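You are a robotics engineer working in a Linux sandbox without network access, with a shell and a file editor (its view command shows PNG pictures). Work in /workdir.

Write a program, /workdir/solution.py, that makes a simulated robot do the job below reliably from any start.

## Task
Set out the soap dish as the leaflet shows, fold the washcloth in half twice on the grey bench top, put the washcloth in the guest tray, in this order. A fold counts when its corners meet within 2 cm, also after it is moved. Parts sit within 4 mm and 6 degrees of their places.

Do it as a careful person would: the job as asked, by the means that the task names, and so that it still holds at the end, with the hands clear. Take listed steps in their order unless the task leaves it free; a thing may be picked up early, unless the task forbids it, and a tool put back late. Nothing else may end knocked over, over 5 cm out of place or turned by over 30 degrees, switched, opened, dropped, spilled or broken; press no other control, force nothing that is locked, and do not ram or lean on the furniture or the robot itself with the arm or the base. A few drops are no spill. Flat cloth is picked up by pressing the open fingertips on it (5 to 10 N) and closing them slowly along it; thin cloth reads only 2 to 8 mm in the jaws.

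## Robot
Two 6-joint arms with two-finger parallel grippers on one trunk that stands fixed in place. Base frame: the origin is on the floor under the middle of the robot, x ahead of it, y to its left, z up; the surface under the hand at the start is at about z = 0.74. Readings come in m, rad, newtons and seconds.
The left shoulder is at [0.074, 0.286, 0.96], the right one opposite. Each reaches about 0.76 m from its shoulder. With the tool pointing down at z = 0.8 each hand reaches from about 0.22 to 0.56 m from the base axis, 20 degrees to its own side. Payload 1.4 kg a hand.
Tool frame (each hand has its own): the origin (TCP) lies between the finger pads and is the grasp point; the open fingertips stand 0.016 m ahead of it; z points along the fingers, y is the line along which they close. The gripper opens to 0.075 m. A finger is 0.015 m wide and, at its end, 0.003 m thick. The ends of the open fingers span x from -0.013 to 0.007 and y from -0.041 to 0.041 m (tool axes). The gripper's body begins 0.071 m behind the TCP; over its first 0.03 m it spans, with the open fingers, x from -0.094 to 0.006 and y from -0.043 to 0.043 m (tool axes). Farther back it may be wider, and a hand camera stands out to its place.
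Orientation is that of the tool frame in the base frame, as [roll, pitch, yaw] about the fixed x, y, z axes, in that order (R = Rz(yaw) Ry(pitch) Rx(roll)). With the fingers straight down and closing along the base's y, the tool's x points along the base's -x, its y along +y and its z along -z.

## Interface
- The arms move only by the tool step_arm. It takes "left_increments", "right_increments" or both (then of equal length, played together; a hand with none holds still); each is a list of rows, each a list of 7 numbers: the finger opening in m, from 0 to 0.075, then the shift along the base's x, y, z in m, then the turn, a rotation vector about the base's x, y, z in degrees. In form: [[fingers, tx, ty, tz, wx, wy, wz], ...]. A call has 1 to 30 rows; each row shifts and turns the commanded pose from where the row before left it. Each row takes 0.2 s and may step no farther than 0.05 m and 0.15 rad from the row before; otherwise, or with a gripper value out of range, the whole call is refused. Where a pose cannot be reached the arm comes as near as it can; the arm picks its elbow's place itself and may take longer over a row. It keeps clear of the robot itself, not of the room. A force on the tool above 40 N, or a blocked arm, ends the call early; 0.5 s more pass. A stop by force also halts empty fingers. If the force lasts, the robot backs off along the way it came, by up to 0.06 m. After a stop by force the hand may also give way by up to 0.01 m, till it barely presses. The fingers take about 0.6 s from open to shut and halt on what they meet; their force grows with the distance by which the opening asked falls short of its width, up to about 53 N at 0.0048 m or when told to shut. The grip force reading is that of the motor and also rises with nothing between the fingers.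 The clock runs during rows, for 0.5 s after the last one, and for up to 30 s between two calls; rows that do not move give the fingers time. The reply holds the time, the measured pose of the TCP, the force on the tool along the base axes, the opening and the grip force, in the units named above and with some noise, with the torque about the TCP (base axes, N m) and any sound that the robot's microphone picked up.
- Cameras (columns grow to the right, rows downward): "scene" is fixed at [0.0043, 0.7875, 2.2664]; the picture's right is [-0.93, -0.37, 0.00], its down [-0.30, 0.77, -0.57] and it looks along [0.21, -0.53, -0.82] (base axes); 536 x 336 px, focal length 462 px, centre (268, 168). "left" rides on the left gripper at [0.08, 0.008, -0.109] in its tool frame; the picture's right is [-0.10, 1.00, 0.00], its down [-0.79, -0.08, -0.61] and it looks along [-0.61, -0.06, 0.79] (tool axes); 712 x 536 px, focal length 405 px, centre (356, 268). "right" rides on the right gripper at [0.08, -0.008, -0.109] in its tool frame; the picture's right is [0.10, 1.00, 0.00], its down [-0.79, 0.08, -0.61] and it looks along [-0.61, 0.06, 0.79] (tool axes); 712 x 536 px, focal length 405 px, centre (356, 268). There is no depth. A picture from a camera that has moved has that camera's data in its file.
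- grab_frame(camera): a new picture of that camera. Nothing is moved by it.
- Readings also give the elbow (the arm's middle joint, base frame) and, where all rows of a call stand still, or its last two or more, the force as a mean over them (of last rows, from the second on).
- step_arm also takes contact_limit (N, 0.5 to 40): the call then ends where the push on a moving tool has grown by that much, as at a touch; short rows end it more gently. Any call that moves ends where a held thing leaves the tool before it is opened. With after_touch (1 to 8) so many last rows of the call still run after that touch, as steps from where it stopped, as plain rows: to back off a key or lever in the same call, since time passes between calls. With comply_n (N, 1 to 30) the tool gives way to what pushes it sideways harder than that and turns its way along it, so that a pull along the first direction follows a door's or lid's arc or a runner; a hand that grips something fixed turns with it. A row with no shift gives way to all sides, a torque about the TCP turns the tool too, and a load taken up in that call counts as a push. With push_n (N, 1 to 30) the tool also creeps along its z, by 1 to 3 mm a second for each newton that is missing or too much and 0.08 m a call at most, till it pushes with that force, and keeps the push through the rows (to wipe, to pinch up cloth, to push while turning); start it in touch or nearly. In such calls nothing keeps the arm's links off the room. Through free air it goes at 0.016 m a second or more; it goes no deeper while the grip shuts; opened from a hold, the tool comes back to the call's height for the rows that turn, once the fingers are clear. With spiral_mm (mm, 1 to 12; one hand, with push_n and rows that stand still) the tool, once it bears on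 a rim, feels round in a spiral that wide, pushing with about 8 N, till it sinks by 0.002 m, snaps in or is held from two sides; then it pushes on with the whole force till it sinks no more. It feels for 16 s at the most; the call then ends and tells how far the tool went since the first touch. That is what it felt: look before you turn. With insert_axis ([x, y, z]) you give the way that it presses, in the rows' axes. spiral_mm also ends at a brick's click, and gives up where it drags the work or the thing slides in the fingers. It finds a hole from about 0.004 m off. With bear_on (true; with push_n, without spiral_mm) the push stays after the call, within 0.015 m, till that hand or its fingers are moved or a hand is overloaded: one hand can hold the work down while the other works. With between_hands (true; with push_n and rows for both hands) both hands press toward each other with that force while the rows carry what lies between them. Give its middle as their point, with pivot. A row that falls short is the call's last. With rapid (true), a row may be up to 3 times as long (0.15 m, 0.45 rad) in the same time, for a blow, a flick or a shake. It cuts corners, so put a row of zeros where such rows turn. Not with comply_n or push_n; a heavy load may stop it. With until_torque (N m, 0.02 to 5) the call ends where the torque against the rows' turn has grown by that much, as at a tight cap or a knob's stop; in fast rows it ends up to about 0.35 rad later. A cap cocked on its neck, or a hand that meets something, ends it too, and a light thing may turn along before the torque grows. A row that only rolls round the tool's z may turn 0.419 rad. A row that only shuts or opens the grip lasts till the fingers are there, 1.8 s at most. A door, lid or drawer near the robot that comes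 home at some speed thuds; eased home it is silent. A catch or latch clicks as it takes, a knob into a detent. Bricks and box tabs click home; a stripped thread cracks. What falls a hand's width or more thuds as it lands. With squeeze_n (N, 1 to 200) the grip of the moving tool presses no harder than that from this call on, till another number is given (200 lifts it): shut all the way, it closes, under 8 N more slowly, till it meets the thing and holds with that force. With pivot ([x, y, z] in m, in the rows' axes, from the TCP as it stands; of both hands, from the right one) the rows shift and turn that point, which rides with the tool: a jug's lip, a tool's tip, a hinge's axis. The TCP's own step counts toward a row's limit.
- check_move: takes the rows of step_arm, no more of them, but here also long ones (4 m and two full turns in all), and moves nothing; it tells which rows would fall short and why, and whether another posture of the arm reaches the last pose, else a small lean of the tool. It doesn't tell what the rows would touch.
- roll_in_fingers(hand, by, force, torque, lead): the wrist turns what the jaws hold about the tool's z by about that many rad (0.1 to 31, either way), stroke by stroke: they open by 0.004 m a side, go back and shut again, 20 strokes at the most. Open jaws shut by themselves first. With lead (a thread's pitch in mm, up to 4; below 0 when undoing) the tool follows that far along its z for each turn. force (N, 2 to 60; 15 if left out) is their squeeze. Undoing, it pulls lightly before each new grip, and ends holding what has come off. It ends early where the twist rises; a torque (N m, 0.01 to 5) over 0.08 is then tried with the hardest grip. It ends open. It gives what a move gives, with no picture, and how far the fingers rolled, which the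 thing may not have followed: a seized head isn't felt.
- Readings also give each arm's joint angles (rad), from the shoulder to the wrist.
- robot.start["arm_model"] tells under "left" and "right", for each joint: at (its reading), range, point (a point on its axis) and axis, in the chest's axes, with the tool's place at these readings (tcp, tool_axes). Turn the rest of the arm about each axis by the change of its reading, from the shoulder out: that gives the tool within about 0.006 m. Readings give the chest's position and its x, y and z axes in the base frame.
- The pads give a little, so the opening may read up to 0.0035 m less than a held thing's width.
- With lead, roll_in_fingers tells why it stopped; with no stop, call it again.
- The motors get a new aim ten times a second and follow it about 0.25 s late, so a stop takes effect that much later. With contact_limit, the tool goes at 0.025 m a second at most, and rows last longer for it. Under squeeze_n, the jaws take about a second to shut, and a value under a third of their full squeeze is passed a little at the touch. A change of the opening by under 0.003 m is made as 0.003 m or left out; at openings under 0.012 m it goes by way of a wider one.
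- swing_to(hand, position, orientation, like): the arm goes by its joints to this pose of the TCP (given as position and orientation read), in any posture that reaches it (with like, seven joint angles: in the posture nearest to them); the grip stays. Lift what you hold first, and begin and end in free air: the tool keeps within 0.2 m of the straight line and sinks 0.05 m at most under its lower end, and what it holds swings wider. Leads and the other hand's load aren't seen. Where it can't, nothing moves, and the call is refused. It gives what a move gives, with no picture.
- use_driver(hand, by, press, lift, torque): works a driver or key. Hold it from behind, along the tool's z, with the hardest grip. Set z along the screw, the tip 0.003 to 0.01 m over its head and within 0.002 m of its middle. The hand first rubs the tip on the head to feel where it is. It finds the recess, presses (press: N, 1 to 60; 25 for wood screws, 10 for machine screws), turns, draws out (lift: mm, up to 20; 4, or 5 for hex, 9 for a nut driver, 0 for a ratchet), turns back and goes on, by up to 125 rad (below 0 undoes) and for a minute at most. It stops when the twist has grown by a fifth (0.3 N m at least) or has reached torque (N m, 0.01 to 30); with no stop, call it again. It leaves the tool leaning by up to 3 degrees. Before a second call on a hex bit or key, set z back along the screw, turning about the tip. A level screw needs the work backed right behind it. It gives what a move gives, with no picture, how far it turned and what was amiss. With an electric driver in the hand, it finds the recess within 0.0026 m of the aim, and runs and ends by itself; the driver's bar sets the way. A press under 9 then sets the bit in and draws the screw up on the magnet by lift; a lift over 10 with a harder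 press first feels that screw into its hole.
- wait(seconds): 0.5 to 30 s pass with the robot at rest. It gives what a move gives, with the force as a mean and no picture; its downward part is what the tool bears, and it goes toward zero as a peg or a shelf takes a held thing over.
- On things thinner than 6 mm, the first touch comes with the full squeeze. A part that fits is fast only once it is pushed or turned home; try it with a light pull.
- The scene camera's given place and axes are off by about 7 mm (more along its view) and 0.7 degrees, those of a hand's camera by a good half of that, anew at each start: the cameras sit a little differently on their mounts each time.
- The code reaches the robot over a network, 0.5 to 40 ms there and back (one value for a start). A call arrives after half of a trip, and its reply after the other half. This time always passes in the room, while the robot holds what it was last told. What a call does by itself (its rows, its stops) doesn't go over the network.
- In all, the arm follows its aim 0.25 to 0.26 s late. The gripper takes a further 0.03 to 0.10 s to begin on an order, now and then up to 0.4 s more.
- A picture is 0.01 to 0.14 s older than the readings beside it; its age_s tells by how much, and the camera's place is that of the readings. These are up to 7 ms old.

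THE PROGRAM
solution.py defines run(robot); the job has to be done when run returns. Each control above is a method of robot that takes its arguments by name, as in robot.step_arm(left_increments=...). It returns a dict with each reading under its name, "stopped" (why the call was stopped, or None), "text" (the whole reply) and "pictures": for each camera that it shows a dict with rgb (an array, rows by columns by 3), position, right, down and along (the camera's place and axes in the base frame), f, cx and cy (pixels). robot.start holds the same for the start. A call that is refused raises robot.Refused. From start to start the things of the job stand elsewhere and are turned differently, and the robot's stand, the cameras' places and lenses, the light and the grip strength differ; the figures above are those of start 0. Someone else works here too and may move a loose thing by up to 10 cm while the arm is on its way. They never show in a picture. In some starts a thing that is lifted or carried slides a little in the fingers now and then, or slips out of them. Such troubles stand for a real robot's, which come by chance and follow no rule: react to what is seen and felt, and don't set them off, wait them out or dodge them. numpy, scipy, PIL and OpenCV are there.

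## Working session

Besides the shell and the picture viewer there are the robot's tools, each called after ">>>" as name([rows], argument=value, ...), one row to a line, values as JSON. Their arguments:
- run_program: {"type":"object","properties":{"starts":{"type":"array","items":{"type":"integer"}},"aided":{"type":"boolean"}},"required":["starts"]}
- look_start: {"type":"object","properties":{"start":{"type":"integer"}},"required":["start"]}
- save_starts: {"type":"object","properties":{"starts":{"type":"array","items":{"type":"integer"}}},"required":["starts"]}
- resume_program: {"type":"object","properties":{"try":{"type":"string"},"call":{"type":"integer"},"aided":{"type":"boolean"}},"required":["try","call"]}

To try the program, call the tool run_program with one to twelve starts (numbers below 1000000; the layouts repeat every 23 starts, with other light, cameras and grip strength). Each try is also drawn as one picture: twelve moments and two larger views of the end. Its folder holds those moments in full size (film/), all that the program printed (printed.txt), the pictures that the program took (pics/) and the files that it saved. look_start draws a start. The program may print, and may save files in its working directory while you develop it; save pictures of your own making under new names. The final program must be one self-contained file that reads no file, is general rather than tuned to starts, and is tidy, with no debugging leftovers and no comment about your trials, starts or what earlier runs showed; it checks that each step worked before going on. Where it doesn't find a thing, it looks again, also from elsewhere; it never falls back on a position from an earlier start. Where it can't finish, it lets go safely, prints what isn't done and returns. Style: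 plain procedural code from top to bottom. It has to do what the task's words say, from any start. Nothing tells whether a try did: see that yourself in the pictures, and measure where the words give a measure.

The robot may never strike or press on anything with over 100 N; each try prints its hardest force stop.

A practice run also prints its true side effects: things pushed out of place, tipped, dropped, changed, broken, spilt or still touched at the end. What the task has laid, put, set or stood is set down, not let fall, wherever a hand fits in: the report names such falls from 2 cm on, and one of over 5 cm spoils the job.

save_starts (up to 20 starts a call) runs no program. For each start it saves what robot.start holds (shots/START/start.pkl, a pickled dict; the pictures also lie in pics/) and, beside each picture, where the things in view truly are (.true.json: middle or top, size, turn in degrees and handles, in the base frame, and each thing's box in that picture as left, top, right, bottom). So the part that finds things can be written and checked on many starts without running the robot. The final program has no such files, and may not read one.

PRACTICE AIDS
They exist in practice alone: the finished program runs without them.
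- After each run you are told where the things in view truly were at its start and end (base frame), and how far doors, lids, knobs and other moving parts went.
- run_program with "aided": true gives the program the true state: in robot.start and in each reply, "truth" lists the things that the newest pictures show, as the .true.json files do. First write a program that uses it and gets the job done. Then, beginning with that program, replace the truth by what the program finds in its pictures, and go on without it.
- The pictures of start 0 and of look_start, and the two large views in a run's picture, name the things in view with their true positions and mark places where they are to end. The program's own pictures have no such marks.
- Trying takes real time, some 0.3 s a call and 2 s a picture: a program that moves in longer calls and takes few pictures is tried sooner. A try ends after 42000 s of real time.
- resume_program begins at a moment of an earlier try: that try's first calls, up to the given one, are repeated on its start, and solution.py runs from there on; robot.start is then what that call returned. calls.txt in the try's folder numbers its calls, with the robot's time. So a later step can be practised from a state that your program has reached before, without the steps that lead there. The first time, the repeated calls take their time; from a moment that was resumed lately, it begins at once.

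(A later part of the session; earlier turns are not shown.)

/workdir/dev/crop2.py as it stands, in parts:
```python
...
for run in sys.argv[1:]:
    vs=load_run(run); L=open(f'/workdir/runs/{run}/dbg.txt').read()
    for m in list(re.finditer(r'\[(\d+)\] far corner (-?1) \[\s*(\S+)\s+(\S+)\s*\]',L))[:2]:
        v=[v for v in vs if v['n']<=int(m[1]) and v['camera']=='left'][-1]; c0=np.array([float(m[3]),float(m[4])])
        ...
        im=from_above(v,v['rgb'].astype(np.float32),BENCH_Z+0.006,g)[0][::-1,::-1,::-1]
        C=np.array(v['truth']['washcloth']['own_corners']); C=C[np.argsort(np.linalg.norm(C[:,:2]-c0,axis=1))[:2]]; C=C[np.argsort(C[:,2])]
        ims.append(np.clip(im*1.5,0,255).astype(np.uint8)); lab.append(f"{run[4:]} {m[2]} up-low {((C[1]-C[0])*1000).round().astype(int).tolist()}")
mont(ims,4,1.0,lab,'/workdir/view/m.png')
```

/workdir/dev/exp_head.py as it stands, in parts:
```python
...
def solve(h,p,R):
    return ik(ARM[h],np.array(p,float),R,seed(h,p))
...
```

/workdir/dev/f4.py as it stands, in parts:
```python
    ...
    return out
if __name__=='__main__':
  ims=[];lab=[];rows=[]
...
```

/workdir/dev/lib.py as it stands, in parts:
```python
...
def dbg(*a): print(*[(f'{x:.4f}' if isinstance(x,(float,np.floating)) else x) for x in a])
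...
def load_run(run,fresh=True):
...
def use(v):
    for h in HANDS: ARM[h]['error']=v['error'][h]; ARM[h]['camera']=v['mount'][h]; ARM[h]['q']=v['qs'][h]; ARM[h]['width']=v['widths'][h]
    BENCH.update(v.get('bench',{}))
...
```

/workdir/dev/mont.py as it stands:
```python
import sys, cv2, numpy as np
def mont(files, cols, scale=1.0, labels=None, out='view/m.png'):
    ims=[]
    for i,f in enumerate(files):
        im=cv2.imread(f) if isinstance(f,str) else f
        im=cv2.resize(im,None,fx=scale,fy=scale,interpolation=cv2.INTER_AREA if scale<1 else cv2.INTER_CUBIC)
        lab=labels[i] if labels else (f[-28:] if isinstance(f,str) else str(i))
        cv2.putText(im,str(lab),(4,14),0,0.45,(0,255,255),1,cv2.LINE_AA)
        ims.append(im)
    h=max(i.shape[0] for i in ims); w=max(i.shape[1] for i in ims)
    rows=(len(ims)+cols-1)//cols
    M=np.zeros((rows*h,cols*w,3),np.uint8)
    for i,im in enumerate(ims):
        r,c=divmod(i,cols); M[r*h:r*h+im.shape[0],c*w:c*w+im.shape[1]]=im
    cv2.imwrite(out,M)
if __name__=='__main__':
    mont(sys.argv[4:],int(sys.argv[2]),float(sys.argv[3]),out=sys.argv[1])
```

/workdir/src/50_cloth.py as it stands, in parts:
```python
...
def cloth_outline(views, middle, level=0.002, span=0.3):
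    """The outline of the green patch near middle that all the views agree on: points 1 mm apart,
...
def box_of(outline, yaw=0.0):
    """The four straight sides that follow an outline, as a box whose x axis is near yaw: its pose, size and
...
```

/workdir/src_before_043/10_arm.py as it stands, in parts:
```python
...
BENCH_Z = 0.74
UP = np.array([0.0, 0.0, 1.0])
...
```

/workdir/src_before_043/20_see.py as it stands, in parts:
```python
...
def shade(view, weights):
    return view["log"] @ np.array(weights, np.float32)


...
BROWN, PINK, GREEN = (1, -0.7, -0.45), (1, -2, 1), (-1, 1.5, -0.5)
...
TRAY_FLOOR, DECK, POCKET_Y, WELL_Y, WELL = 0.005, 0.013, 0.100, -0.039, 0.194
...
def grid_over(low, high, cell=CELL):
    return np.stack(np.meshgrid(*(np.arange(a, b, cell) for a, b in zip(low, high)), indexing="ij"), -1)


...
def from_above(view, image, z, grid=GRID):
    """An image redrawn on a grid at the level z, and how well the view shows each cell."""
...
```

```bash
cd /workdir; cat src/20_see.py | sed -n 1,260p
```

```text
# ------------------------------------------------------------------ pictures

# Convex pieces of the finger on the tool's +y side (y from its pad), in the tool frame.
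FINGER_CUTS = [(0.016, 0.0065, -0.008, 0.003), (-0.013, 0.006, -0.029, 0.007),
               (-0.052, 0.006, -0.058, 0.024), (-0.071, 0.004, -0.060, 0.025)]
APEX = np.array([0.0062, 0.0388, 0.0150])   # the corner of an open fingertip that the camera sees on top


def project(view, points):
    local = (points - view["pose"][0]) @ view["pose"][1]
    return local[..., :2] / np.maximum(local[..., 2:], 1e-3) * view["f"] + view["centre"]


def on_plane(view, pixels, z):
    rays = np.c_[(pixels - view["centre"]) / view["f"], np.ones(len(pixels))] @ view["pose"][1].T
    return view["pose"][0] + rays * ((z - view["pose"][0][2]) / np.minimum(rays[:, 2:], -1e-3))


def sample(image, pixels):
    """Interpolated values of an image at pixels given as an array of rows by columns by 2."""
    pixels = pixels.astype(np.float32)
    return cv2.remap(image, pixels[..., 0], pixels[..., 1], cv2.INTER_LINEAR, borderMode=cv2.BORDER_REPLICATE)


def gripper_mask(view, hand, width):
    """Where the hand's own gripper hides the view."""
    mask = np.zeros(view["rgb"].shape[:2], np.uint8)
    pieces = [[(x, y, z) for x in (0.004, -0.06) for y in (-0.062, 0.062) for z in (-0.062, -0.085)]]
    for side in (-1, 1):
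        cuts = [[(x, side * (width / 2 + y), z) for x in (near, far) for y in (0, thick)]
                for z, near, far, thick in FINGER_CUTS]
        pieces += [a + b for a, b in zip(cuts, cuts[1:])]
    for piece in pieces:
        pixels = project(view | {"pose": ARM[hand]["camera"]}, np.array(piece) - TIP)
        cv2.fillConvexPoly(mask, cv2.convexHull(pixels.round().astype(np.int32)), 1)
    return cv2.dilate(mask, np.ones((9, 9), np.uint8)) > 0


def make_view(picture, camera):
    rgb = np.asarray(picture["rgb"])
    view = {"camera": camera, "rgb": rgb, "f": picture["f"], "centre": np.array([picture["cx"], picture["cy"]]) - 0.5,
            "log": np.log(cv2.GaussianBlur(rgb.astype(np.float32), (0, 0), 0.8) + 6)}
    if camera in HANDS:
        view.update(q=ARM[camera]["q"], width=ARM[camera]["width"])
        return refresh(view)
    return view | {"pose": camera_pose(picture), "blind": np.zeros(rgb.shape[:2], bool)}


def refresh(view):
    """Works out a hand camera's place with the present calibration."""
    hand = view["camera"]
    view["hand"] = tip_pose(hand, view["q"])
    view["pose"] = compose(view["hand"], ARM[hand]["camera"])
    view["blind"] = gripper_mask(view, hand, view["width"])
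    return view


def look(camera):
    return make_view(ROBOT["link"].grab_frame(camera=camera)["pictures"][camera], camera)


def shade(view, weights):
    return view["log"] @ np.array(weights, np.float32)


def fingertip_pixel(view, guess):
    """The top of the dark fingertip near this pixel, if it stands out from what is behind it."""
    left, top = int(guess[0]) - 40, int(guess[1]) - 40
    patch = cv2.GaussianBlur(view["rgb"].max(2).astype(np.float32), (0, 0), 0.7)[top:top + 100, left:left + 80]
    patch = cv2.resize(patch, None, fx=4, fy=4)
    dark, light = np.percentile(patch[-60:], 15), np.median(patch[:200])
    mask = cv2.morphologyEx((patch < dark + 0.45 * (light - dark)).astype(np.uint8), cv2.MORPH_OPEN, np.ones((9, 9)))
    labels = cv2.connectedComponents(mask)[1]
    if light < 1.6 * dark + 5 or not labels[-1].any():
        return None
    rows, columns = np.nonzero(labels == np.bincount(labels[-1][labels[-1] > 0]).argmax())
    cap = columns[rows < rows.min() + 10]
    if rows.min() < 8 or np.ptp(cap) > 50:
        return None
    return np.array([left + (cap.mean() + 0.5) / 4 - 0.5, top + rows.min() / 4 - 0.5])


def calibrate_camera(hand, views):
    """Finds how the camera sits on the gripper from where it sees the open fingertips."""
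    mount, corners = ARM[hand]["camera"], APEX * [[1, -1, 1], [1, 1, 1]] - TIP
    typical = {"rgb": np.median([view["rgb"] for view in views], axis=0)}
    seen = []
    for guess in project(views[0] | {"pose": mount}, corners):
        found = [p for p in (fingertip_pixel(view, guess) for view in views + [typical]) if p is not None]
        if not found:
            return False
        seen.append(np.median(found, axis=0))

    def moved(x):
        return mount[0] + x[:3], mount[1] @ yaw_matrix(x[3])

    change = least_squares(lambda x: (project(views[0] | {"pose": moved(x)}, corners) - seen).ravel(),
                           np.zeros(4), x_scale=0.01).x
    if np.linalg.norm(change[:3]) > 0.02 or abs(change[3]) > 2 * DEG:
        return False
    ARM[hand]["camera"] = moved(change)
    return True


# ------------------------------------------------------------------ shapes of the things

# Weights of log red, green and blue that are high on a material.
WOODY, BRIGHT, WHITE = (1, 0, -1), (1 / 3, 1 / 3, 1 / 3), (0, 0.3, 0.7)
BROWN, PINK, GREEN = (1, -0.7, -0.45), (1, -2, 1), (-1, 1.5, -0.5)
BROWN_ON_WOOD = (1.15, -1.95, 0.95)
TRAY_FLOOR, DECK, POCKET_Y, WELL_Y, WELL = 0.005, 0.013, 0.100, -0.039, 0.194
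X, Y, Z = np.eye(3)


def edge_points(a, b, faces, weights, radius=0.0, crease=False):
    """Points along an edge between two faces. A crease shows from every side, others only as an outline."""
    a, b = np.array(a, float), np.array(b, float)
    count = max(2, round(np.linalg.norm(b - a) / 0.004))
    return [(a + (b - a) * (i + 0.5) / count - radius * (faces[0] + faces[1]), unit(b - a), *faces,
             weights, radius, crease) for i in range(count)]


def ring_points(half, y, z, level, facing, weights, radius=0.0, trim=0.0, crease=False):
    """The four edges of a level rectangle; facing is 1 for a block and -1 for a hole."""
    points = []
    for s in (-1, 1):
        points += edge_points((s * half[0], y - half[1] + trim, z), (s * half[0], y + half[1] - trim, z),
                              (level, facing * s * X), weights, radius, crease)
        points += edge_points((trim - half[0], y + s * half[1], z), (half[0] - trim, y + s * half[1], z),
                              (level, facing * s * Y), weights, radius, crease)
    return points


def block_points(size, weights, radius, corner):
    half = np.array(size[:2]) / 2
    points = ring_points(half, 0, size[2], Z, 1, weights, radius, corner)
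    points += ring_points(half, 0, 0, -Z, 1, weights, radius, corner)
    for sx, sy in ((1, 1), (1, -1), (-1, 1), (-1, -1)):
        x, y = sx * half[0], sy * half[1]
        points += edge_points((x, y, radius), (x, y, size[2] - radius), (sx * X, sy * Y), weights, corner)
    return points


def shape(size, boxes, points, tone, period):
    names = ("point", "along", "face", "other face", "weights", "radius", "crease")
    return {"size": np.array(size), "boxes": np.array(boxes, float), "tone": tone, "period": period,
            **{name: np.array(values) for name, values in zip(names, zip(*points))}}


def tray_shape(w=0.103, n=0.142, h=0.026, wall=0.006, pocket=(0.0485, 0.030)):
    front = WELL_Y + WELL / 2
    boxes = [[(-w, -n, 0), (wall - w, n, h)], [(w - wall, -n, 0), (w, n, h)], [(-w, -n, 0), (w, wall - n, h)],
             [(-w, -n, 0), (w, n, TRAY_FLOOR)], [(-w, front, 0), (w, POCKET_Y - pocket[1], DECK)],
             [(-w, POCKET_Y + pocket[1], 0), (w, n, DECK)], [(-w, front, 0), (-pocket[0], n, DECK)],
             [(pocket[0], front, 0), (w, n, DECK)]]
    points = ring_points((w, n), 0, 0, -Z, 1, WOODY) + ring_points(pocket, POCKET_Y, DECK, Z, -1, BRIGHT, crease=True)
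    for s in (-1, 1):
        points += edge_points((s * w, -n, h), (s * w, n, h), (Z, s * X), WOODY)
        points += edge_points((s * (w - wall), wall - n, h), (s * (w - wall), n, h), (Z, -s * X), BRIGHT, crease=True)
    points += edge_points((-w, -n, h), (w, -n, h), (Z, -Y), WOODY)
    points += edge_points((wall - w, n, DECK), (w - wall, n, DECK), (Z, Y), WOODY)
    points += edge_points((wall - w, wall - n, h), (w - wall, wall - n, h), (Z, Y), BRIGHT, crease=True)
    points += edge_points((wall - w, front, DECK), (w - wall, front, DECK), (Z, -Y), BRIGHT, crease=True)
    return shape((2 * w, 2 * n, h), boxes, points, (WOODY, 0.35), 2 * np.pi)


def dish_shape(n=0.0475, w=0.029, h=0.0185, wall=0.0028, radius=0.001, corner=0.004):
    boxes = [[(-n, -w, 0), (n, w, 0.004)], [(-n, -w, 0), (wall - n, w, h)], [(n - wall, -w, 0), (n, w, h)],
             [(-n, -w, 0), (n, wall - w, h)], [(-n, w - wall, 0), (n, w, h)]]
    points = block_points((2 * n, 2 * w, h), WHITE, radius, corner)
    points += ring_points((n - wall, w - wall), 0, h, Z, -1, WHITE, radius, wall)
    return shape((2 * n, 2 * w, h), boxes, points, None, np.pi)


def rest_shape(n=0.042, w=0.0235, h=0.022, runner=0.0078, step=0.014, slat=0.0092, pitch=0.01875, radius=0.0008):
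    boxes, points = [], []
    for s in (-1, 1):
        y = s * (w - runner / 2)
        boxes.append([(-n, y - runner / 2, 0), (n, y + runner / 2, step)])
        points += [(p[0] + y * Y, *p[1:]) for p in block_points((2 * n, runner, step), BROWN, radius, radius)]
    for x in pitch * np.arange(-2, 3):
        boxes.append([(x - slat / 2, -w, step), (x + slat / 2, w, h)])
        points += [(p[0] + (x, 0, step), *p[1:]) for p in block_points((slat, 2 * w, h - step), BROWN, radius, radius)]
    return shape((2 * n, 2 * w, h), boxes, points, ((1, -0.7, -0.3), 0.2), np.pi)


def soap_shape(n=0.0372, w=0.0218, h=0.026, radius=0.0065):
    return shape((2 * n, 2 * w, h), [[(-n, -w, 0), (n, w, h)]], block_points((2 * n, 2 * w, h), PINK, radius, radius),
                 (PINK, 0.2), np.pi)


SHAPES = {"tray": tray_shape(), "dish": dish_shape(), "rest": rest_shape(), "soap": soap_shape()}
PARTS = ("dish", "rest", "soap")


# ------------------------------------------------------------------ measuring a thing by its edges

BLOOM = 0.4   # pixels by which blur moves an edge to its dark side, for each unit of its steepness


def rays_hit(boxes, eye, points, near, far):
    """Whether the lines of sight through the points meet a box between two multiples of their length."""
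    rays = points - eye + 1e-9
    a, b = (boxes[:, None, 0] - eye) / rays, (boxes[:, None, 1] - eye) / rays
    enter, leave = np.minimum(a, b).max(2), np.maximum(a, b).min(2)
    return ((enter < leave) & (leave > near) & (enter < far)).any(0)


def on_wood(point):
    """Whether a part at this point has the tray's wood around it, and not the bench top or the dish."""
    local = ((point - THINGS["tray"][0]) @ THINGS["tray"][1])[:2]
    return (abs(local) < SHAPES["tray"]["size"][:2] / 2).all() and np.linalg.norm(local - [0, POCKET_Y]) > 0.035


def visible_edges(view, name, pose, others):
    """The points of a thing's edges that this view shows, with their outward normals and colour weights."""
    form = SHAPES[name]
    eye = pose[1].T @ (view["pose"][0] - pose[0])
    sight = unit(form["point"] - eye)
    normal = unit(np.cross(form["along"], sight))
    outline = (sight * form["face"]).sum(1) * (sight * form["other face"]).sum(1) < 0
    outwards = np.where(form["crease"][:, None], form["other face"], form["face"] + form["other face"])
    normal *= np.sign((normal * outwards).sum(1))[:, None]
    points = form["point"] + normal * form["radius"][:, None]
    beside = points + normal * (0.0004 + 0.45 * form["radius"][:, None])
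    if name == "dish":
        hidden = rays_hit(form["boxes"], eye, beside, 0, 1.02)
    else:
        hidden = rays_hit(form["boxes"], eye, beside + normal * 0.001, 0, 9) | rays_hit(form["boxes"], eye, beside, 0, 9)
    covered = rays_hit(form["boxes"], eye, points + 0.0004 * Z, 0, 0.995)
    shown = np.where(form["crease"], ~covered, outline & ~hidden)
    points, normal = pose[0] + points[shown] @ pose[1].T, normal[shown] @ pose[1].T
    pixels = project(view, points)
    height, width = view["blind"].shape
    free = (pixels > 4).all(1) & (pixels < [width - 5, height - 5]).all(1)
    free &= (points - view["pose"][0]) @ view["pose"][1][:, 2] > 0.03
    free[free] &= ~view["blind"][pixels[free, 1].astype(int), pixels[free, 0].astype(int)]
    for other, (position, axes) in others.items():
        boxes = SHAPES[other]["boxes"] + np.array([[-1, -1, 0], [1, 1, 1]]) * (0.0 if other == "tray" else 0.0012)
        free &= ~rays_hit(boxes, axes.T @ (view["pose"][0] - position), (points - position) @ axes, 0, 1)
    weights = form["weights"][shown][free]
    return points[free], normal[free], 0 * weights + BROWN_ON_WOOD if name == "rest" and on_wood(pose[0]) else weights


def edge_profiles(view, name, pose, others, reach):
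    """For each visible edge point: how sharply the thing's colour ends along its normal, in steps of half
    a pixel, how many pixels the point moves that way when the thing shifts or turns, and how far the
    brighter side seems to spill over the edge."""
    points, normals, weights = visible_edges(view, name, pose, others)
    if len(points) < 15:
        return None
    pixels = project(view, points)
    across = (project(view, points + 1e-4 * normals) - pixels) / 1e-4
    levers, directions = (points - pose[0]) @ pose[1], normals @ pose[1]
    slopes = np.c_[directions, np.cross(levers, directions)] * np.linalg.norm(across, axis=1)[:, None]
    steps = np.arange(-reach - 1.5, reach + 1.6, 0.5)
    line = pixels[:, None] + unit(across)[:, None] * steps[:, None]
    along = unit(across)[:, None, ::-1] * [1, -1]
```

```bash
cd /workdir/dev; cat > tc.py <<'EOF'
from lib import *
import re
def corner_spread(view, rough, sides, level, debug=None, thr=0.02):
    cell = 0.0005
    local = grid_over((-0.075, -0.075), (0.03, 0.03), cell)
    grid = rough[:2] + local @ sides[:, :2]
    tones, shown = from_above(view, np.dstack([view["log"][..., 1], shade(view, GREEN)]), BENCH_Z + level, grid)
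    green = ndimage.binary_opening((tones[..., 1] > 0.27) & (shown > 0), iterations=3)
    if not green.any(): return None
    corners = [max(local[green], key=lambda p: p @ way) for way in ([1, 0.35], [0.35, 1])]
    outer = np.array([corners[0][0], corners[1][1]])
    clear = ndimage.minimum_filter(shown, 9) > 0
    lines = []; info=[]
    for axis in (0, 1):
        step = ndimage.gaussian_filter1d(tones[..., 0], 1.3, axis, 1) - ndimage.gaussian_filter1d(tones[..., 0], 4.0, axis, 1)
        step = np.clip(4 * step, -0.08, 0.08) * clear
        slopes, offsets, along = np.arange(-0.24, 0.25, 0.015), outer[axis] + np.arange(-0.045, 0.003, cell), np.arange(-0.06, -0.015, cell)
        across = offsets[None, :, None] + slopes[:, None, None] * along
        at = [(across + 0.075) / cell, (outer[1 - axis] + along + 0 * across + 0.075) / cell]
        score = abs(ndimage.map_coordinates(step, at[::1 - 2 * axis], order=1).mean(2))
        peaks = np.argwhere((score > thr) & (score == ndimage.maximum_filter(score, (99, 13))))
        s, o = min(peaks, key=lambda p: p[1]) if len(peaks) else (len(slopes) // 2, -6)
        lines.append((slopes[s], offsets[o] - slopes[s] * outer[1 - axis]))
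        info.append((round(score[s, o] * 1000), round(score[:, :max(o-8,1)].max() * 1000)))
    (a, b), (c, d) = lines
    corners.append(np.linalg.solve([[1, -a], [-c, 1]], [b, d]))
    if debug is not None:
        im = np.clip(from_above(view, view['rgb'].astype(np.float32), BENCH_Z + level, grid)[0][..., ::-1] * 1.5, 0, 255).astype(np.uint8)
        im = cv2.resize(im, None, fx=1.2, fy=1.2)
        for p, c in zip(corners, [(255, 0, 0), (0, 255, 255), (0, 0, 255)]):
            cv2.circle(im, tuple(((p[::-1] + 0.075) / cell * 1.2).round().astype(int).tolist()), 2, c, -1)
        im=im[::-1, ::-1].copy(); cv2.putText(im,str(info),(2,245),0,0.45,(0,255,255),1)
        debug.append(im)
    return cdist(corners, corners).max()
if __name__=='__main__':
    ims=[];lab=[]
    for run in sys.argv[1:]:
        vs=load_run(run); L=open(f'/workdir/runs/{run}/dbg.txt').read()
        for m in list(re.finditer(r'\[(\d+)\] far corner (-?1) \[\s*(\S+)\s+(\S+)\s*\]',L))[:2]:
            v=[v for v in vs if v['n']<=int(m[1]) and v['camera']=='left'][-1]; c0=np.array([float(m[3]),float(m[4])]); s=int(m[2])
            C=np.array(v['truth']['washcloth']['own_corners']); C=C[np.argsort(np.linalg.norm(C[:,:2]-c0,axis=1))[:2]]
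            use(v); r=corner_spread(v,c0,np.array([X,s*Y]),0.008,debug=ims)
            lab.append(f"{run[9:]} {s} {abs((C[1]-C[0])[:2]*1000).round().astype(int).tolist()} {np.linalg.norm((C[1]-C[0])[:2])*1000:.0f} ~{r*1000:.0f}")
    mont(ims,6,1.0,lab,'/workdir/view/m.png')
EOF
grep -n "def grid_over" -A8 ../src/*.py; grep -n "def from_above" -A12 ../src/*.py; grep -c "far corner" ../runs/04[23]*/dbg.txt; time python3 tc.py 043_start115 043_start118 043_start96 043_start120 043_start121 043_start123 043_start124 043_start125 043_start117 043_start122
```

```text
../src/20_see.py:341:def grid_over(low, high, cell=CELL):
../src/20_see.py-342-    return np.stack(np.meshgrid(*(np.arange(a, b, cell) for a, b in zip(low, high)), indexing="ij"), -1)
../src/20_see.py-343-
../src/20_see.py-344-
../src/20_see.py-345-GRID = grid_over((0.12, -0.70), (0.86, 0.56))
../src/20_see.py-346-
../src/20_see.py-347-
../src/20_see.py-348-def bench_margin(points):
../src/20_see.py-349-    """How far these points lie inside the bench top's front and left edges."""
../src/20_see.py:353:def from_above(view, image, z, grid=GRID):
../src/20_see.py-354-    """An image redrawn on a grid at the level z, and how well the view shows each cell."""
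../src/20_see.py-355-    points = np.dstack([grid, np.full(grid.shape[:2], z)])
../src/20_see.py-356-    pixels = project(view, points)
../src/20_see.py-357-    clear = np.pad(~view["blind"][2:-2, 2:-2], 2).astype(np.float32)
../src/20_see.py-358-    rays = points - view["pose"][0]
../src/20_see.py-359-    steep = -rays[..., 2] / np.linalg.norm(rays, axis=2)
../src/20_see.py-360-    shown = (sample(clear, pixels) > 0.99) & (rays @ view["pose"][1][:, 2] > 0.03) & (steep > 0.3)
../src/20_see.py-361-    return sample(image, pixels), (shown * steep ** 2).astype(np.float32)
../src/20_see.py-362-
../src/20_see.py-363-
../src/20_see.py-364-def colourful(view):
../src/20_see.py-365-    """How far each pixel's colour is from the bench top's grey."""
../runs/042_start101/dbg.txt:0
../runs/042_start104/dbg.txt:0
../runs/042_start105/dbg.txt:0
../runs/042_start107/dbg.txt:0
../runs/042_start109/dbg.txt:0
../runs/042_start111/dbg.txt:0
../runs/042_start114/dbg.txt:0
../runs/042_start90/dbg.txt:0
../runs/042_start92/dbg.txt:0
../runs/042_start94/dbg.txt:0
../runs/042_start96/dbg.txt:0
../runs/042_start98/dbg.txt:0
../runs/043_start115/dbg.txt:2
../runs/043_start116/dbg.txt:0
../runs/043_start117/dbg.txt:0
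../runs/043_start118/dbg.txt:2
../runs/043_start120/dbg.txt:2
../runs/043_start121/dbg.txt:2
../runs/043_start122/dbg.txt:0
../runs/043_start123/dbg.txt:2
../runs/043_start124/dbg.txt:2
../runs/043_start125/dbg.txt:2
../runs/043_start126/dbg.txt:0
../runs/043_start96/dbg.txt:2
real	0m28.961s
user	0m25.734s
sys	0m2.412s
```

View /workdir/view/m.png

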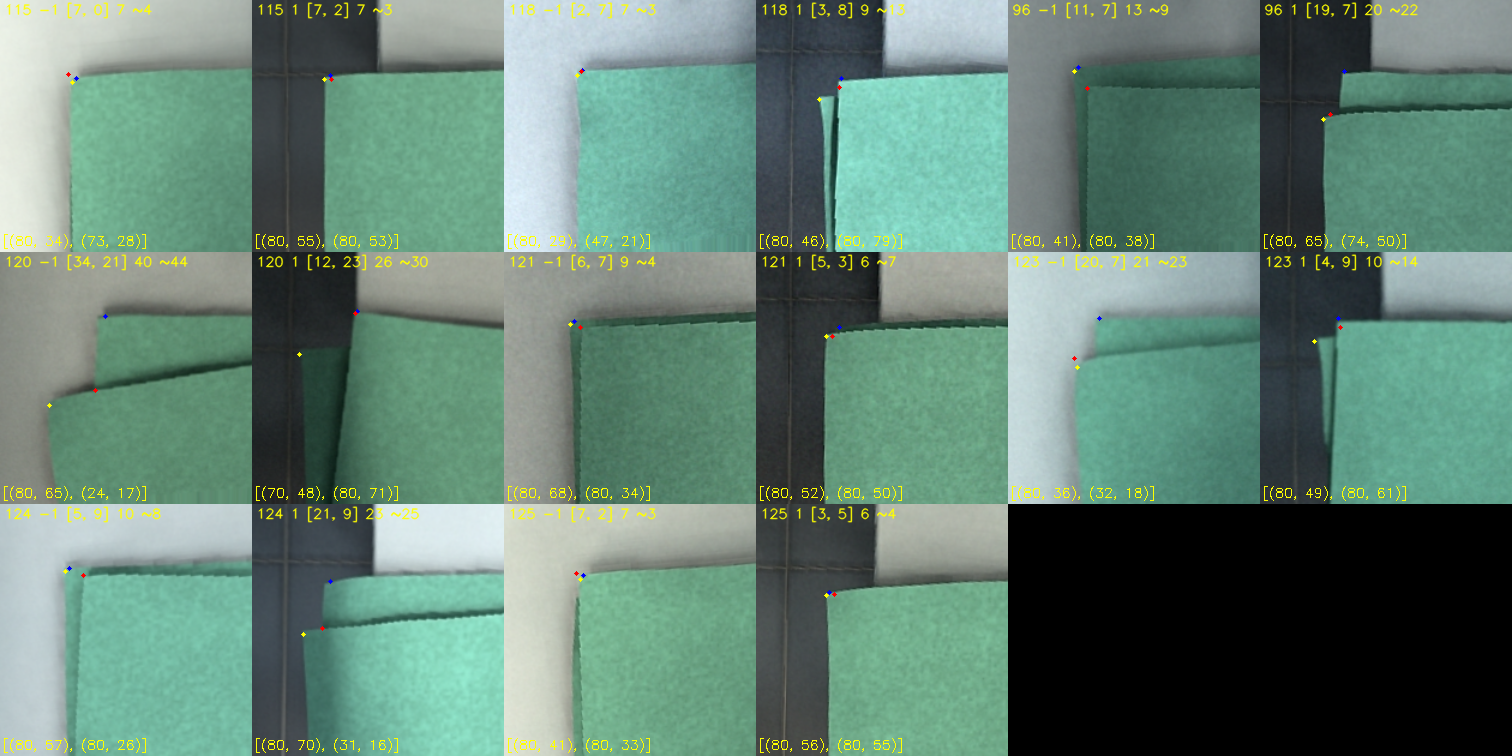

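```bash
cd /workdir/dev; cat > tc2.py <<'EOF'
from lib import *
import re
from tc import corner_spread
ims=[];lab=[]
mode=sys.argv[1]
for run in sys.argv[2:]:
    L=open(f'/workdir/runs/{run}/dbg.txt').read()
    pat={'top':r'\[(\d+)\] LOOK top','tray':r'\[(\d+)\] BOX tray','q':r'\[(\d+)\] ways'}[mode]
    ms=list(re.finditer(pat,L))
    if not ms: continue
    vs=load_run(run)
    for m in ms[:2]:
        cand=[v for v in vs if v['n']<=int(m[1]) and v['camera']=='right' and 'washcloth' in v['truth']]
        for v in cand[-2:] if mode=='tray' else cand[-1:]:
            use(v); w=v['truth']['washcloth']; C=np.array(w['own_corners']); c0=C.mean(0)
            sp=cdist(C[:,:2],C[:,:2]).max()
            if sp>0.06: continue
            lvl=0.014+(TRAY_FLOOR if mode=='tray' else 0)
            o=cloth_outline([v],c0,lvl,0.2)
            if not o: continue
            b=box_of(o); ax=b['pose'][1]; d=(c0-b['pose'][0])@ax
            sides=np.array([np.sign(d[0])*ax[:,0],np.sign(d[1])*ax[:,1]])
            k=np.linalg.norm(b['corners'][:,:2]-c0[:2],axis=1).argmin()
            r=corner_spread(v,b['corners'][k],sides,lvl,debug=ims)
            lab.append(f"{run[:3]}/{run[9:]} {sp*1000:.0f} ~{r*1000:.0f}")
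            loc=((C[np.argsort(C[:,2])]-c0)@sides.T*1000).round().astype(int)
            print(lab[-1], loc.tolist(), (np.sort(C[:,2])*1000-BENCH_Z*1000).round(), b['size'].round(3), (v['pose'][0]-c0)@np.r_[sides,[UP]].T)
mont(ims,6,1.0,lab,'/workdir/view/m.png')
EOF
time python3 tc2.py tray $(cd ../runs; ls -d 042_* )
```

```text
042/101 21 ~40 [[1, 5], [-1, 7], [-1, 2], [2, -14]] [18. 25. 39. 44.] [0.166 0.151] [-0.0954 -0.0358  0.2493]
042/101 21 ~34 [[0, 5], [-2, 6], [-1, 2], [3, -13]] [18. 25. 39. 44.] [0.133 0.147] [-0.0545 -0.0222  0.2489]
042/104 28 ~45 [[6, -8], [12, -2], [-1, 10], [-16, 1]] [ 8. 12. 18. 29.] [0.132 0.13 ] [ 0.0015 -0.0551  0.2566]
042/104 28 ~51 [[6, -8], [12, -2], [-1, 10], [-16, 0]] [ 8. 12. 18. 29.] [0.149 0.135] [-0.0245  0.001   0.2577]
042/105 35 ~30 [[-1, 8], [5, 16], [3, -7], [-7, -17]] [ 8. 13. 20. 26.] [0.138 0.152] [-0.083  -0.0653  0.2689]
042/105 35 ~32 [[-1, 8], [5, 15], [3, -7], [-7, -17]] [ 8. 13. 20. 26.] [0.142 0.156] [-0.067  -0.0422  0.2672]
042/107 26 ~27 [[6, -6], [9, 2], [2, 2], [-17, 1]] [ 8. 11. 21. 27.] [0.145 0.133] [ 0.022  -0.1383  0.2415]
042/107 26 ~27 [[6, -5], [9, 2], [2, 2], [-17, 1]] [ 8. 11. 21. 27.] [0.149 0.134] [ 0.0577 -0.0466  0.2391]
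042/109 39 ~37 [[16, 1], [5, 11], [0, 1], [-21, -12]] [ 8.  8. 23. 25.] [0.155 0.139] [-0.0265 -0.0774  0.2684]
042/109 39 ~25 [[16, 2], [4, 11], [0, 1], [-19, -14]] [ 8.  8. 23. 25.] [0.154 0.14 ] [-0.0114 -0.037   0.2641]
042/109 39 ~41 [[16, 1], [5, 11], [-1, 0], [-20, -12]] [ 8.  8. 23. 26.] [0.147 0.136] [ 0.0027 -0.0939  0.2616]
042/109 39 ~41 [[16, 1], [5, 11], [-1, 0], [-20, -12]] [ 8.  8. 23. 26.] [0.147 0.137] [ 0.0118 -0.0511  0.2649]
042/111 19 ~49 [[-3, 1], [8, 1], [3, 7], [-8, -9]] [ 8. 11. 23. 30.] [0.133 0.14 ] [-0.0969 -0.0903  0.262 ]
042/111 19 ~50 [[-3, 1], [8, 2], [2, 7], [-7, -9]] [ 8. 11. 23. 30.] [0.132 0.138] [-0.1011 -0.0449  0.2628]
042/114 19 ~23 [[2, -6], [7, 0], [3, 5], [-12, 0]] [ 8. 11. 24. 31.] [0.139 0.129] [ 0.0761 -0.0866  0.2281]
042/114 19 ~21 [[2, -5], [7, 0], [3, 5], [-12, 0]] [ 8. 11. 24. 31.] [0.145 0.13 ] [0.0606 0.0254 0.2264]
042/90 16 ~16 [[0, -5], [4, 0], [5, 7], [-9, -1]] [ 8. 10. 17. 33.] [0.137 0.13 ] [ 0.0176 -0.0485  0.257 ]
042/90 16 ~14 [[0, -5], [4, 0], [5, 7], [-9, -1]] [ 8. 10. 17. 33.] [0.142 0.131] [-0.01    0.0104  0.2566]
042/92 27 ~25 [[5, -8], [12, -3], [-1, 11], [-15, -1]] [ 8. 11. 19. 28.] [0.141 0.13 ] [-0.0388 -0.0994  0.2595]
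042/92 27 ~27 [[6, -7], [12, -2], [-2, 11], [-15, -2]] [ 8. 11. 19. 28.] [0.143 0.132] [ 0.0034 -0.0524  0.2551]
042/94 41 ~32 [[1, 10], [14, 13], [-2, -6], [-13, -18]] [ 8. 11. 22. 26.] [0.139 0.148] [-0.1257 -0.0476  0.253 ]
042/94 41 ~36 [[1, 10], [14, 14], [-2, -6], [-13, -18]] [ 8. 11. 22. 26.] [0.137 0.152] [-0.0954  0.0099  0.2565]
042/98 47 ~41 [[-1, 19], [-6, -1], [14, -24], [-7, 6]] [ 8. 14. 19. 24.] [0.133 0.139] [ 0.0136 -0.0647  0.2504]
042/98 47 ~60 [[-1, 19], [-6, -1], [14, -24], [-7, 6]] [ 8. 14. 19. 24.] [0.154 0.147] [0.0036 0.0144 0.25  ]
real	0m39.068s
user	0m35.311s
sys	0m2.730s
```

View /workdir/view/m.png

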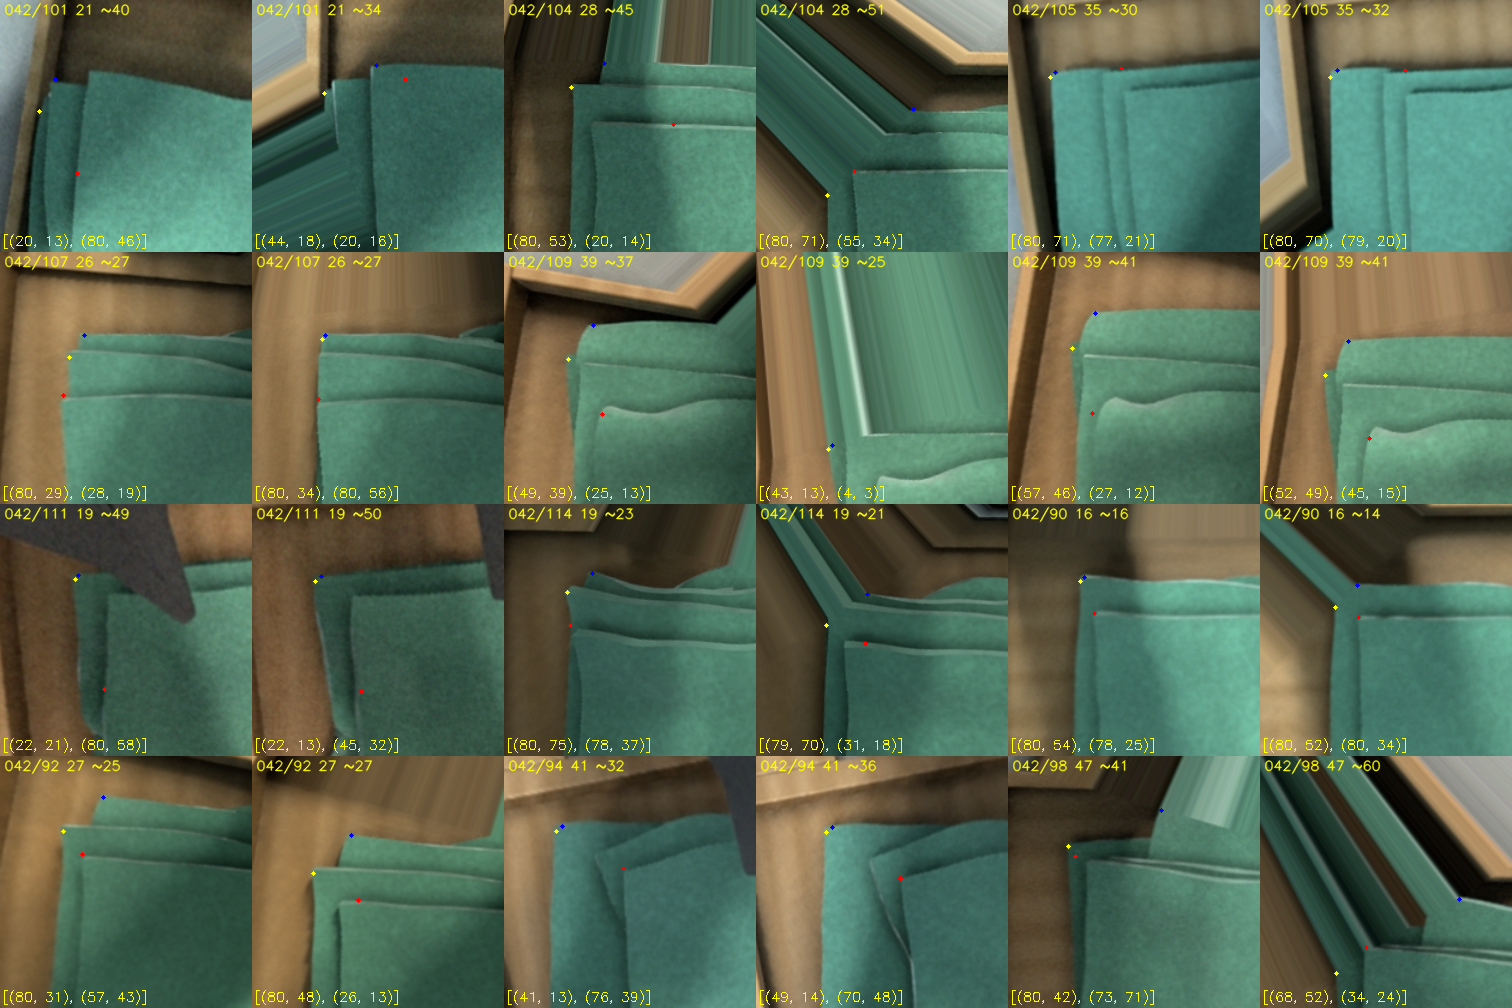

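```bash
cd /workdir; cat src/30_survey.py | sed -n 1,100p; grep -n "def park" -A22 src/10_arm.py; grep -n "def travel" -A28 src/10_arm.py
```

```text
# ------------------------------------------------------------------ looking round

def bearing(hand, point):
    away = point - ARM[hand]["point"][0]
    return np.arctan2(away[1], away[0])


def view_pose(hand, target, distance, axes, above):
    """The pose from which the camera sees the target at this angle above its axis."""
    place, camera_axes = ARM[hand]["camera"]
    return target - axes @ (distance * camera_axes @ [0, -np.sin(above), np.cos(above)] + place), axes


def go_look(hand, target, distance, swing=0.0, lean=-15 * DEG, side=0.0, above=6 * DEG, floor=0.85):
    """Takes a picture of the target from the free pose in reach that is most like the one asked."""
    park(OTHER[hand])
    costs, poses = [], []
    for farther in (0, -0.03, 0.04, 0.08, 0.13, 0.2, 0.3):
        for share in (1, 0.75, 0.5, 0.25, 0):
            for more in np.arange(-20, 56, 5) * DEG:
                axes = tool_axes(bearing(hand, target) + swing * share, lean + more, side * share)
                pose = view_pose(hand, target, distance + farther, axes, above)
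                if pose[0][2] >= floor and 0.16 < pose[0][0] < 0.57 and -27 * DEG < lean + more < 35 * DEG:
                    costs.append((farther / 0.06) ** 2 + ((1 - share) / 0.4) ** 2 + (more / (15 * DEG)) ** 2)
                    poses.append(pose)
    if not poses:
        return None
    costs = np.where(joints_for(hand, poses)[1] > 0.03, costs, np.inf)
    if np.isinf(costs.min()):
        return None
    travel(hand, poses[costs.argmin()], 0.86)
    return still_look(hand)


def still_look(hand):
    """A picture from the hand's camera once the arm has come to rest."""
    for _ in range(3):
        before = hand_pose(hand)
        set_grip(hand, ARM[hand]["grip"], 1)
        if miss(hand, before) < 0.0005:
            break
    return look(hand)


def nearest_hand(point):
    return min(HANDS, key=lambda hand: np.linalg.norm((point - ARM[hand]["point"][0])[:2]))


def turned_like(pose, model):
    """The pose or its half turn, whichever is more like the model."""
    return pose if pose[1][:, 0] @ model[1][:, 0] > 0 else compose(pose, flat_pose(0, 0, 0, np.pi))


def measure(view, name, guess, radius=0.05):
    """Measures a thing that stands upright within radius of the guess; None if it doesn't show there."""
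    if view is None:
        return None
    sure = is_calibrated(view["camera"])
    spread = np.r_[0.01, 0.01, 0.004, DEG, DEG, 5 * DEG] * (1 if sure else [2, 2, 4, 4, 4, 1])
    starts = [guess] + [turned_like(pose, guess) for pose in candidates([view], name, 2, guess[0], radius, guess[0][2])]
    if name == "tray" and name not in THINGS:
        starts += [compose(pose, flat_pose(0, 0, 0, np.pi)) for pose in starts]
    search = 0.02 if name == "tray" and not sure else 0.007
    others = {other: pose for other, pose in THINGS.items() if other not in (name, "tray")
              and np.linalg.norm(pose[0] - guess[0]) > 0.04}
    return best_fit(view, name, starts, spread, search, others, least_share(name, guess[0]), 150 if name == "tray" else 30)


def sight(hand, name, guess, distance, *angles, **options):
    """Goes to look at a thing on the bench, and notes it if it is there."""
    view = go_look(hand, guess[0] + 0.01 * UP, distance, *angles, **options)
    found = measure(view, name, guess, 0.07)
    if found:
        note_sight(view, name, found)
    return found and view


def overview(hand, shift=0.0):
    """Pictures of this hand's half of the work place."""
    side = 1 if hand == "left" else -1
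    views = [go_look(hand, np.array([x, side * y, BENCH_Z]), distance, swing * side + shift, lean, above=14 * DEG, floor=0.89)
             for x, y, distance, swing, lean in ((0.27, 0.15, 0.33, -0.3, -0.4), (0.50, 0.26, 0.43, 0.0, 0.0),
                                                 (0.55, 0.0, 0.45, 0.2, 0.1))]
    return [view for view in views if view]


def confirm(name, guess):
    """Whether the thing stands on the bench top at the guess, in two pictures from different sides."""
    if name != "tray" and on_wood(guess[0]):
        return False
    hand = "right" if name == "tray" else nearest_hand(guess[0])
    distance, floor = (0.32, 0.85) if name == "tray" else (0.23, 0.82)
    known = THINGS.pop(name, None), MARKS.pop(name, None), len(SIGHTS)
    if known[1] and apart(known[0], guess) < 0.01:
        THINGS[name], MARKS[name] = known[:2]
    if sight(hand, name, guess, distance, -20 * DEG, floor=floor):
        mark = MARKS[name]
        for swing in (40 * DEG, -55 * DEG):
412:def park(hand):
413-    """Takes the arm out to its own side, clear of the other one."""
414-    yaw = (0.35 if hand == "left" else -0.35)
415-    pose = np.r_[ARM[hand]["point"][0][:2], 0.98] + 0.22 * heading(yaw), tool_axes(yaw, 5 * DEG)
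416-    if np.linalg.norm(hand_pose(hand)[0] - pose[0]) > 0.04:
417-        travel(hand, pose, 0.87)
368:def travel(hand, pose, height=0.0):
369-    """Goes to a pose by the joints; on the way the fingertips keep above height and both ends."""
370-    for _ in range(3):
371-        now, width = hand_pose(hand), ARM[hand]["width"]
372-        far = np.linalg.norm((pose[0] - now[0])[:2]) > 0.03 or np.linalg.norm(turn_of(pose[1] @ now[1].T)) > 0.4
373-        floor = max(min(now[0][2], pose[0][2]), height if far else 0.0)
374-        stops = [ARM[hand]["q"]] + [lifted_joints(hand, end, floor) for end in (now, pose)]
375-        stops.append(joints_for(hand, [pose])[0][0])
376-        path = []
377-        for leg, (a, b) in enumerate(zip(stops, stops[1:])):
378-            size = np.max(abs(b - a) / [0.08, 0.08, 0.1, 0.12, 0.12, 0.13])
379-            for share in eased(int(size * 1.3) + 2) if size > 0.02 else ():
380-                q = a + share * (b - a)
381-                path.append(lifted_joints(hand, tip_pose(hand, q), floor) if leg == 1 else q)
382-        if not path or follow({hand: path}, rest=2):
383-            return True
384-        if ARM[hand]["grip"] == 0 and ARM[hand]["width"] < 0.7 * width:
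385-            break   # what it held is gone
386-    return False
387-
388-
389-def lifted_joints(hand, pose, floor=0.0):
390-    """Joint angles for this pose, raised to floor if lower. The tool tips outwards to spare the arm,
391-    and stays short of a place that is too far even so."""
392-    position = np.r_[pose[0][:2], max(pose[0][2], floor)]
393-    away, tips = unit((position - ARM[hand]["point"][0]) * [1, 1, 0]), np.arange(0, 1.2, 0.01)
394-    axes = Rotation.from_rotvec(np.outer(tips, np.cross(away, UP))).as_matrix() @ pose[1]
395-    for short in np.arange(0, 0.3, 0.01):
396-        q, room = joints_for(hand, [(position - short * away, tool) for tool in axes])
```

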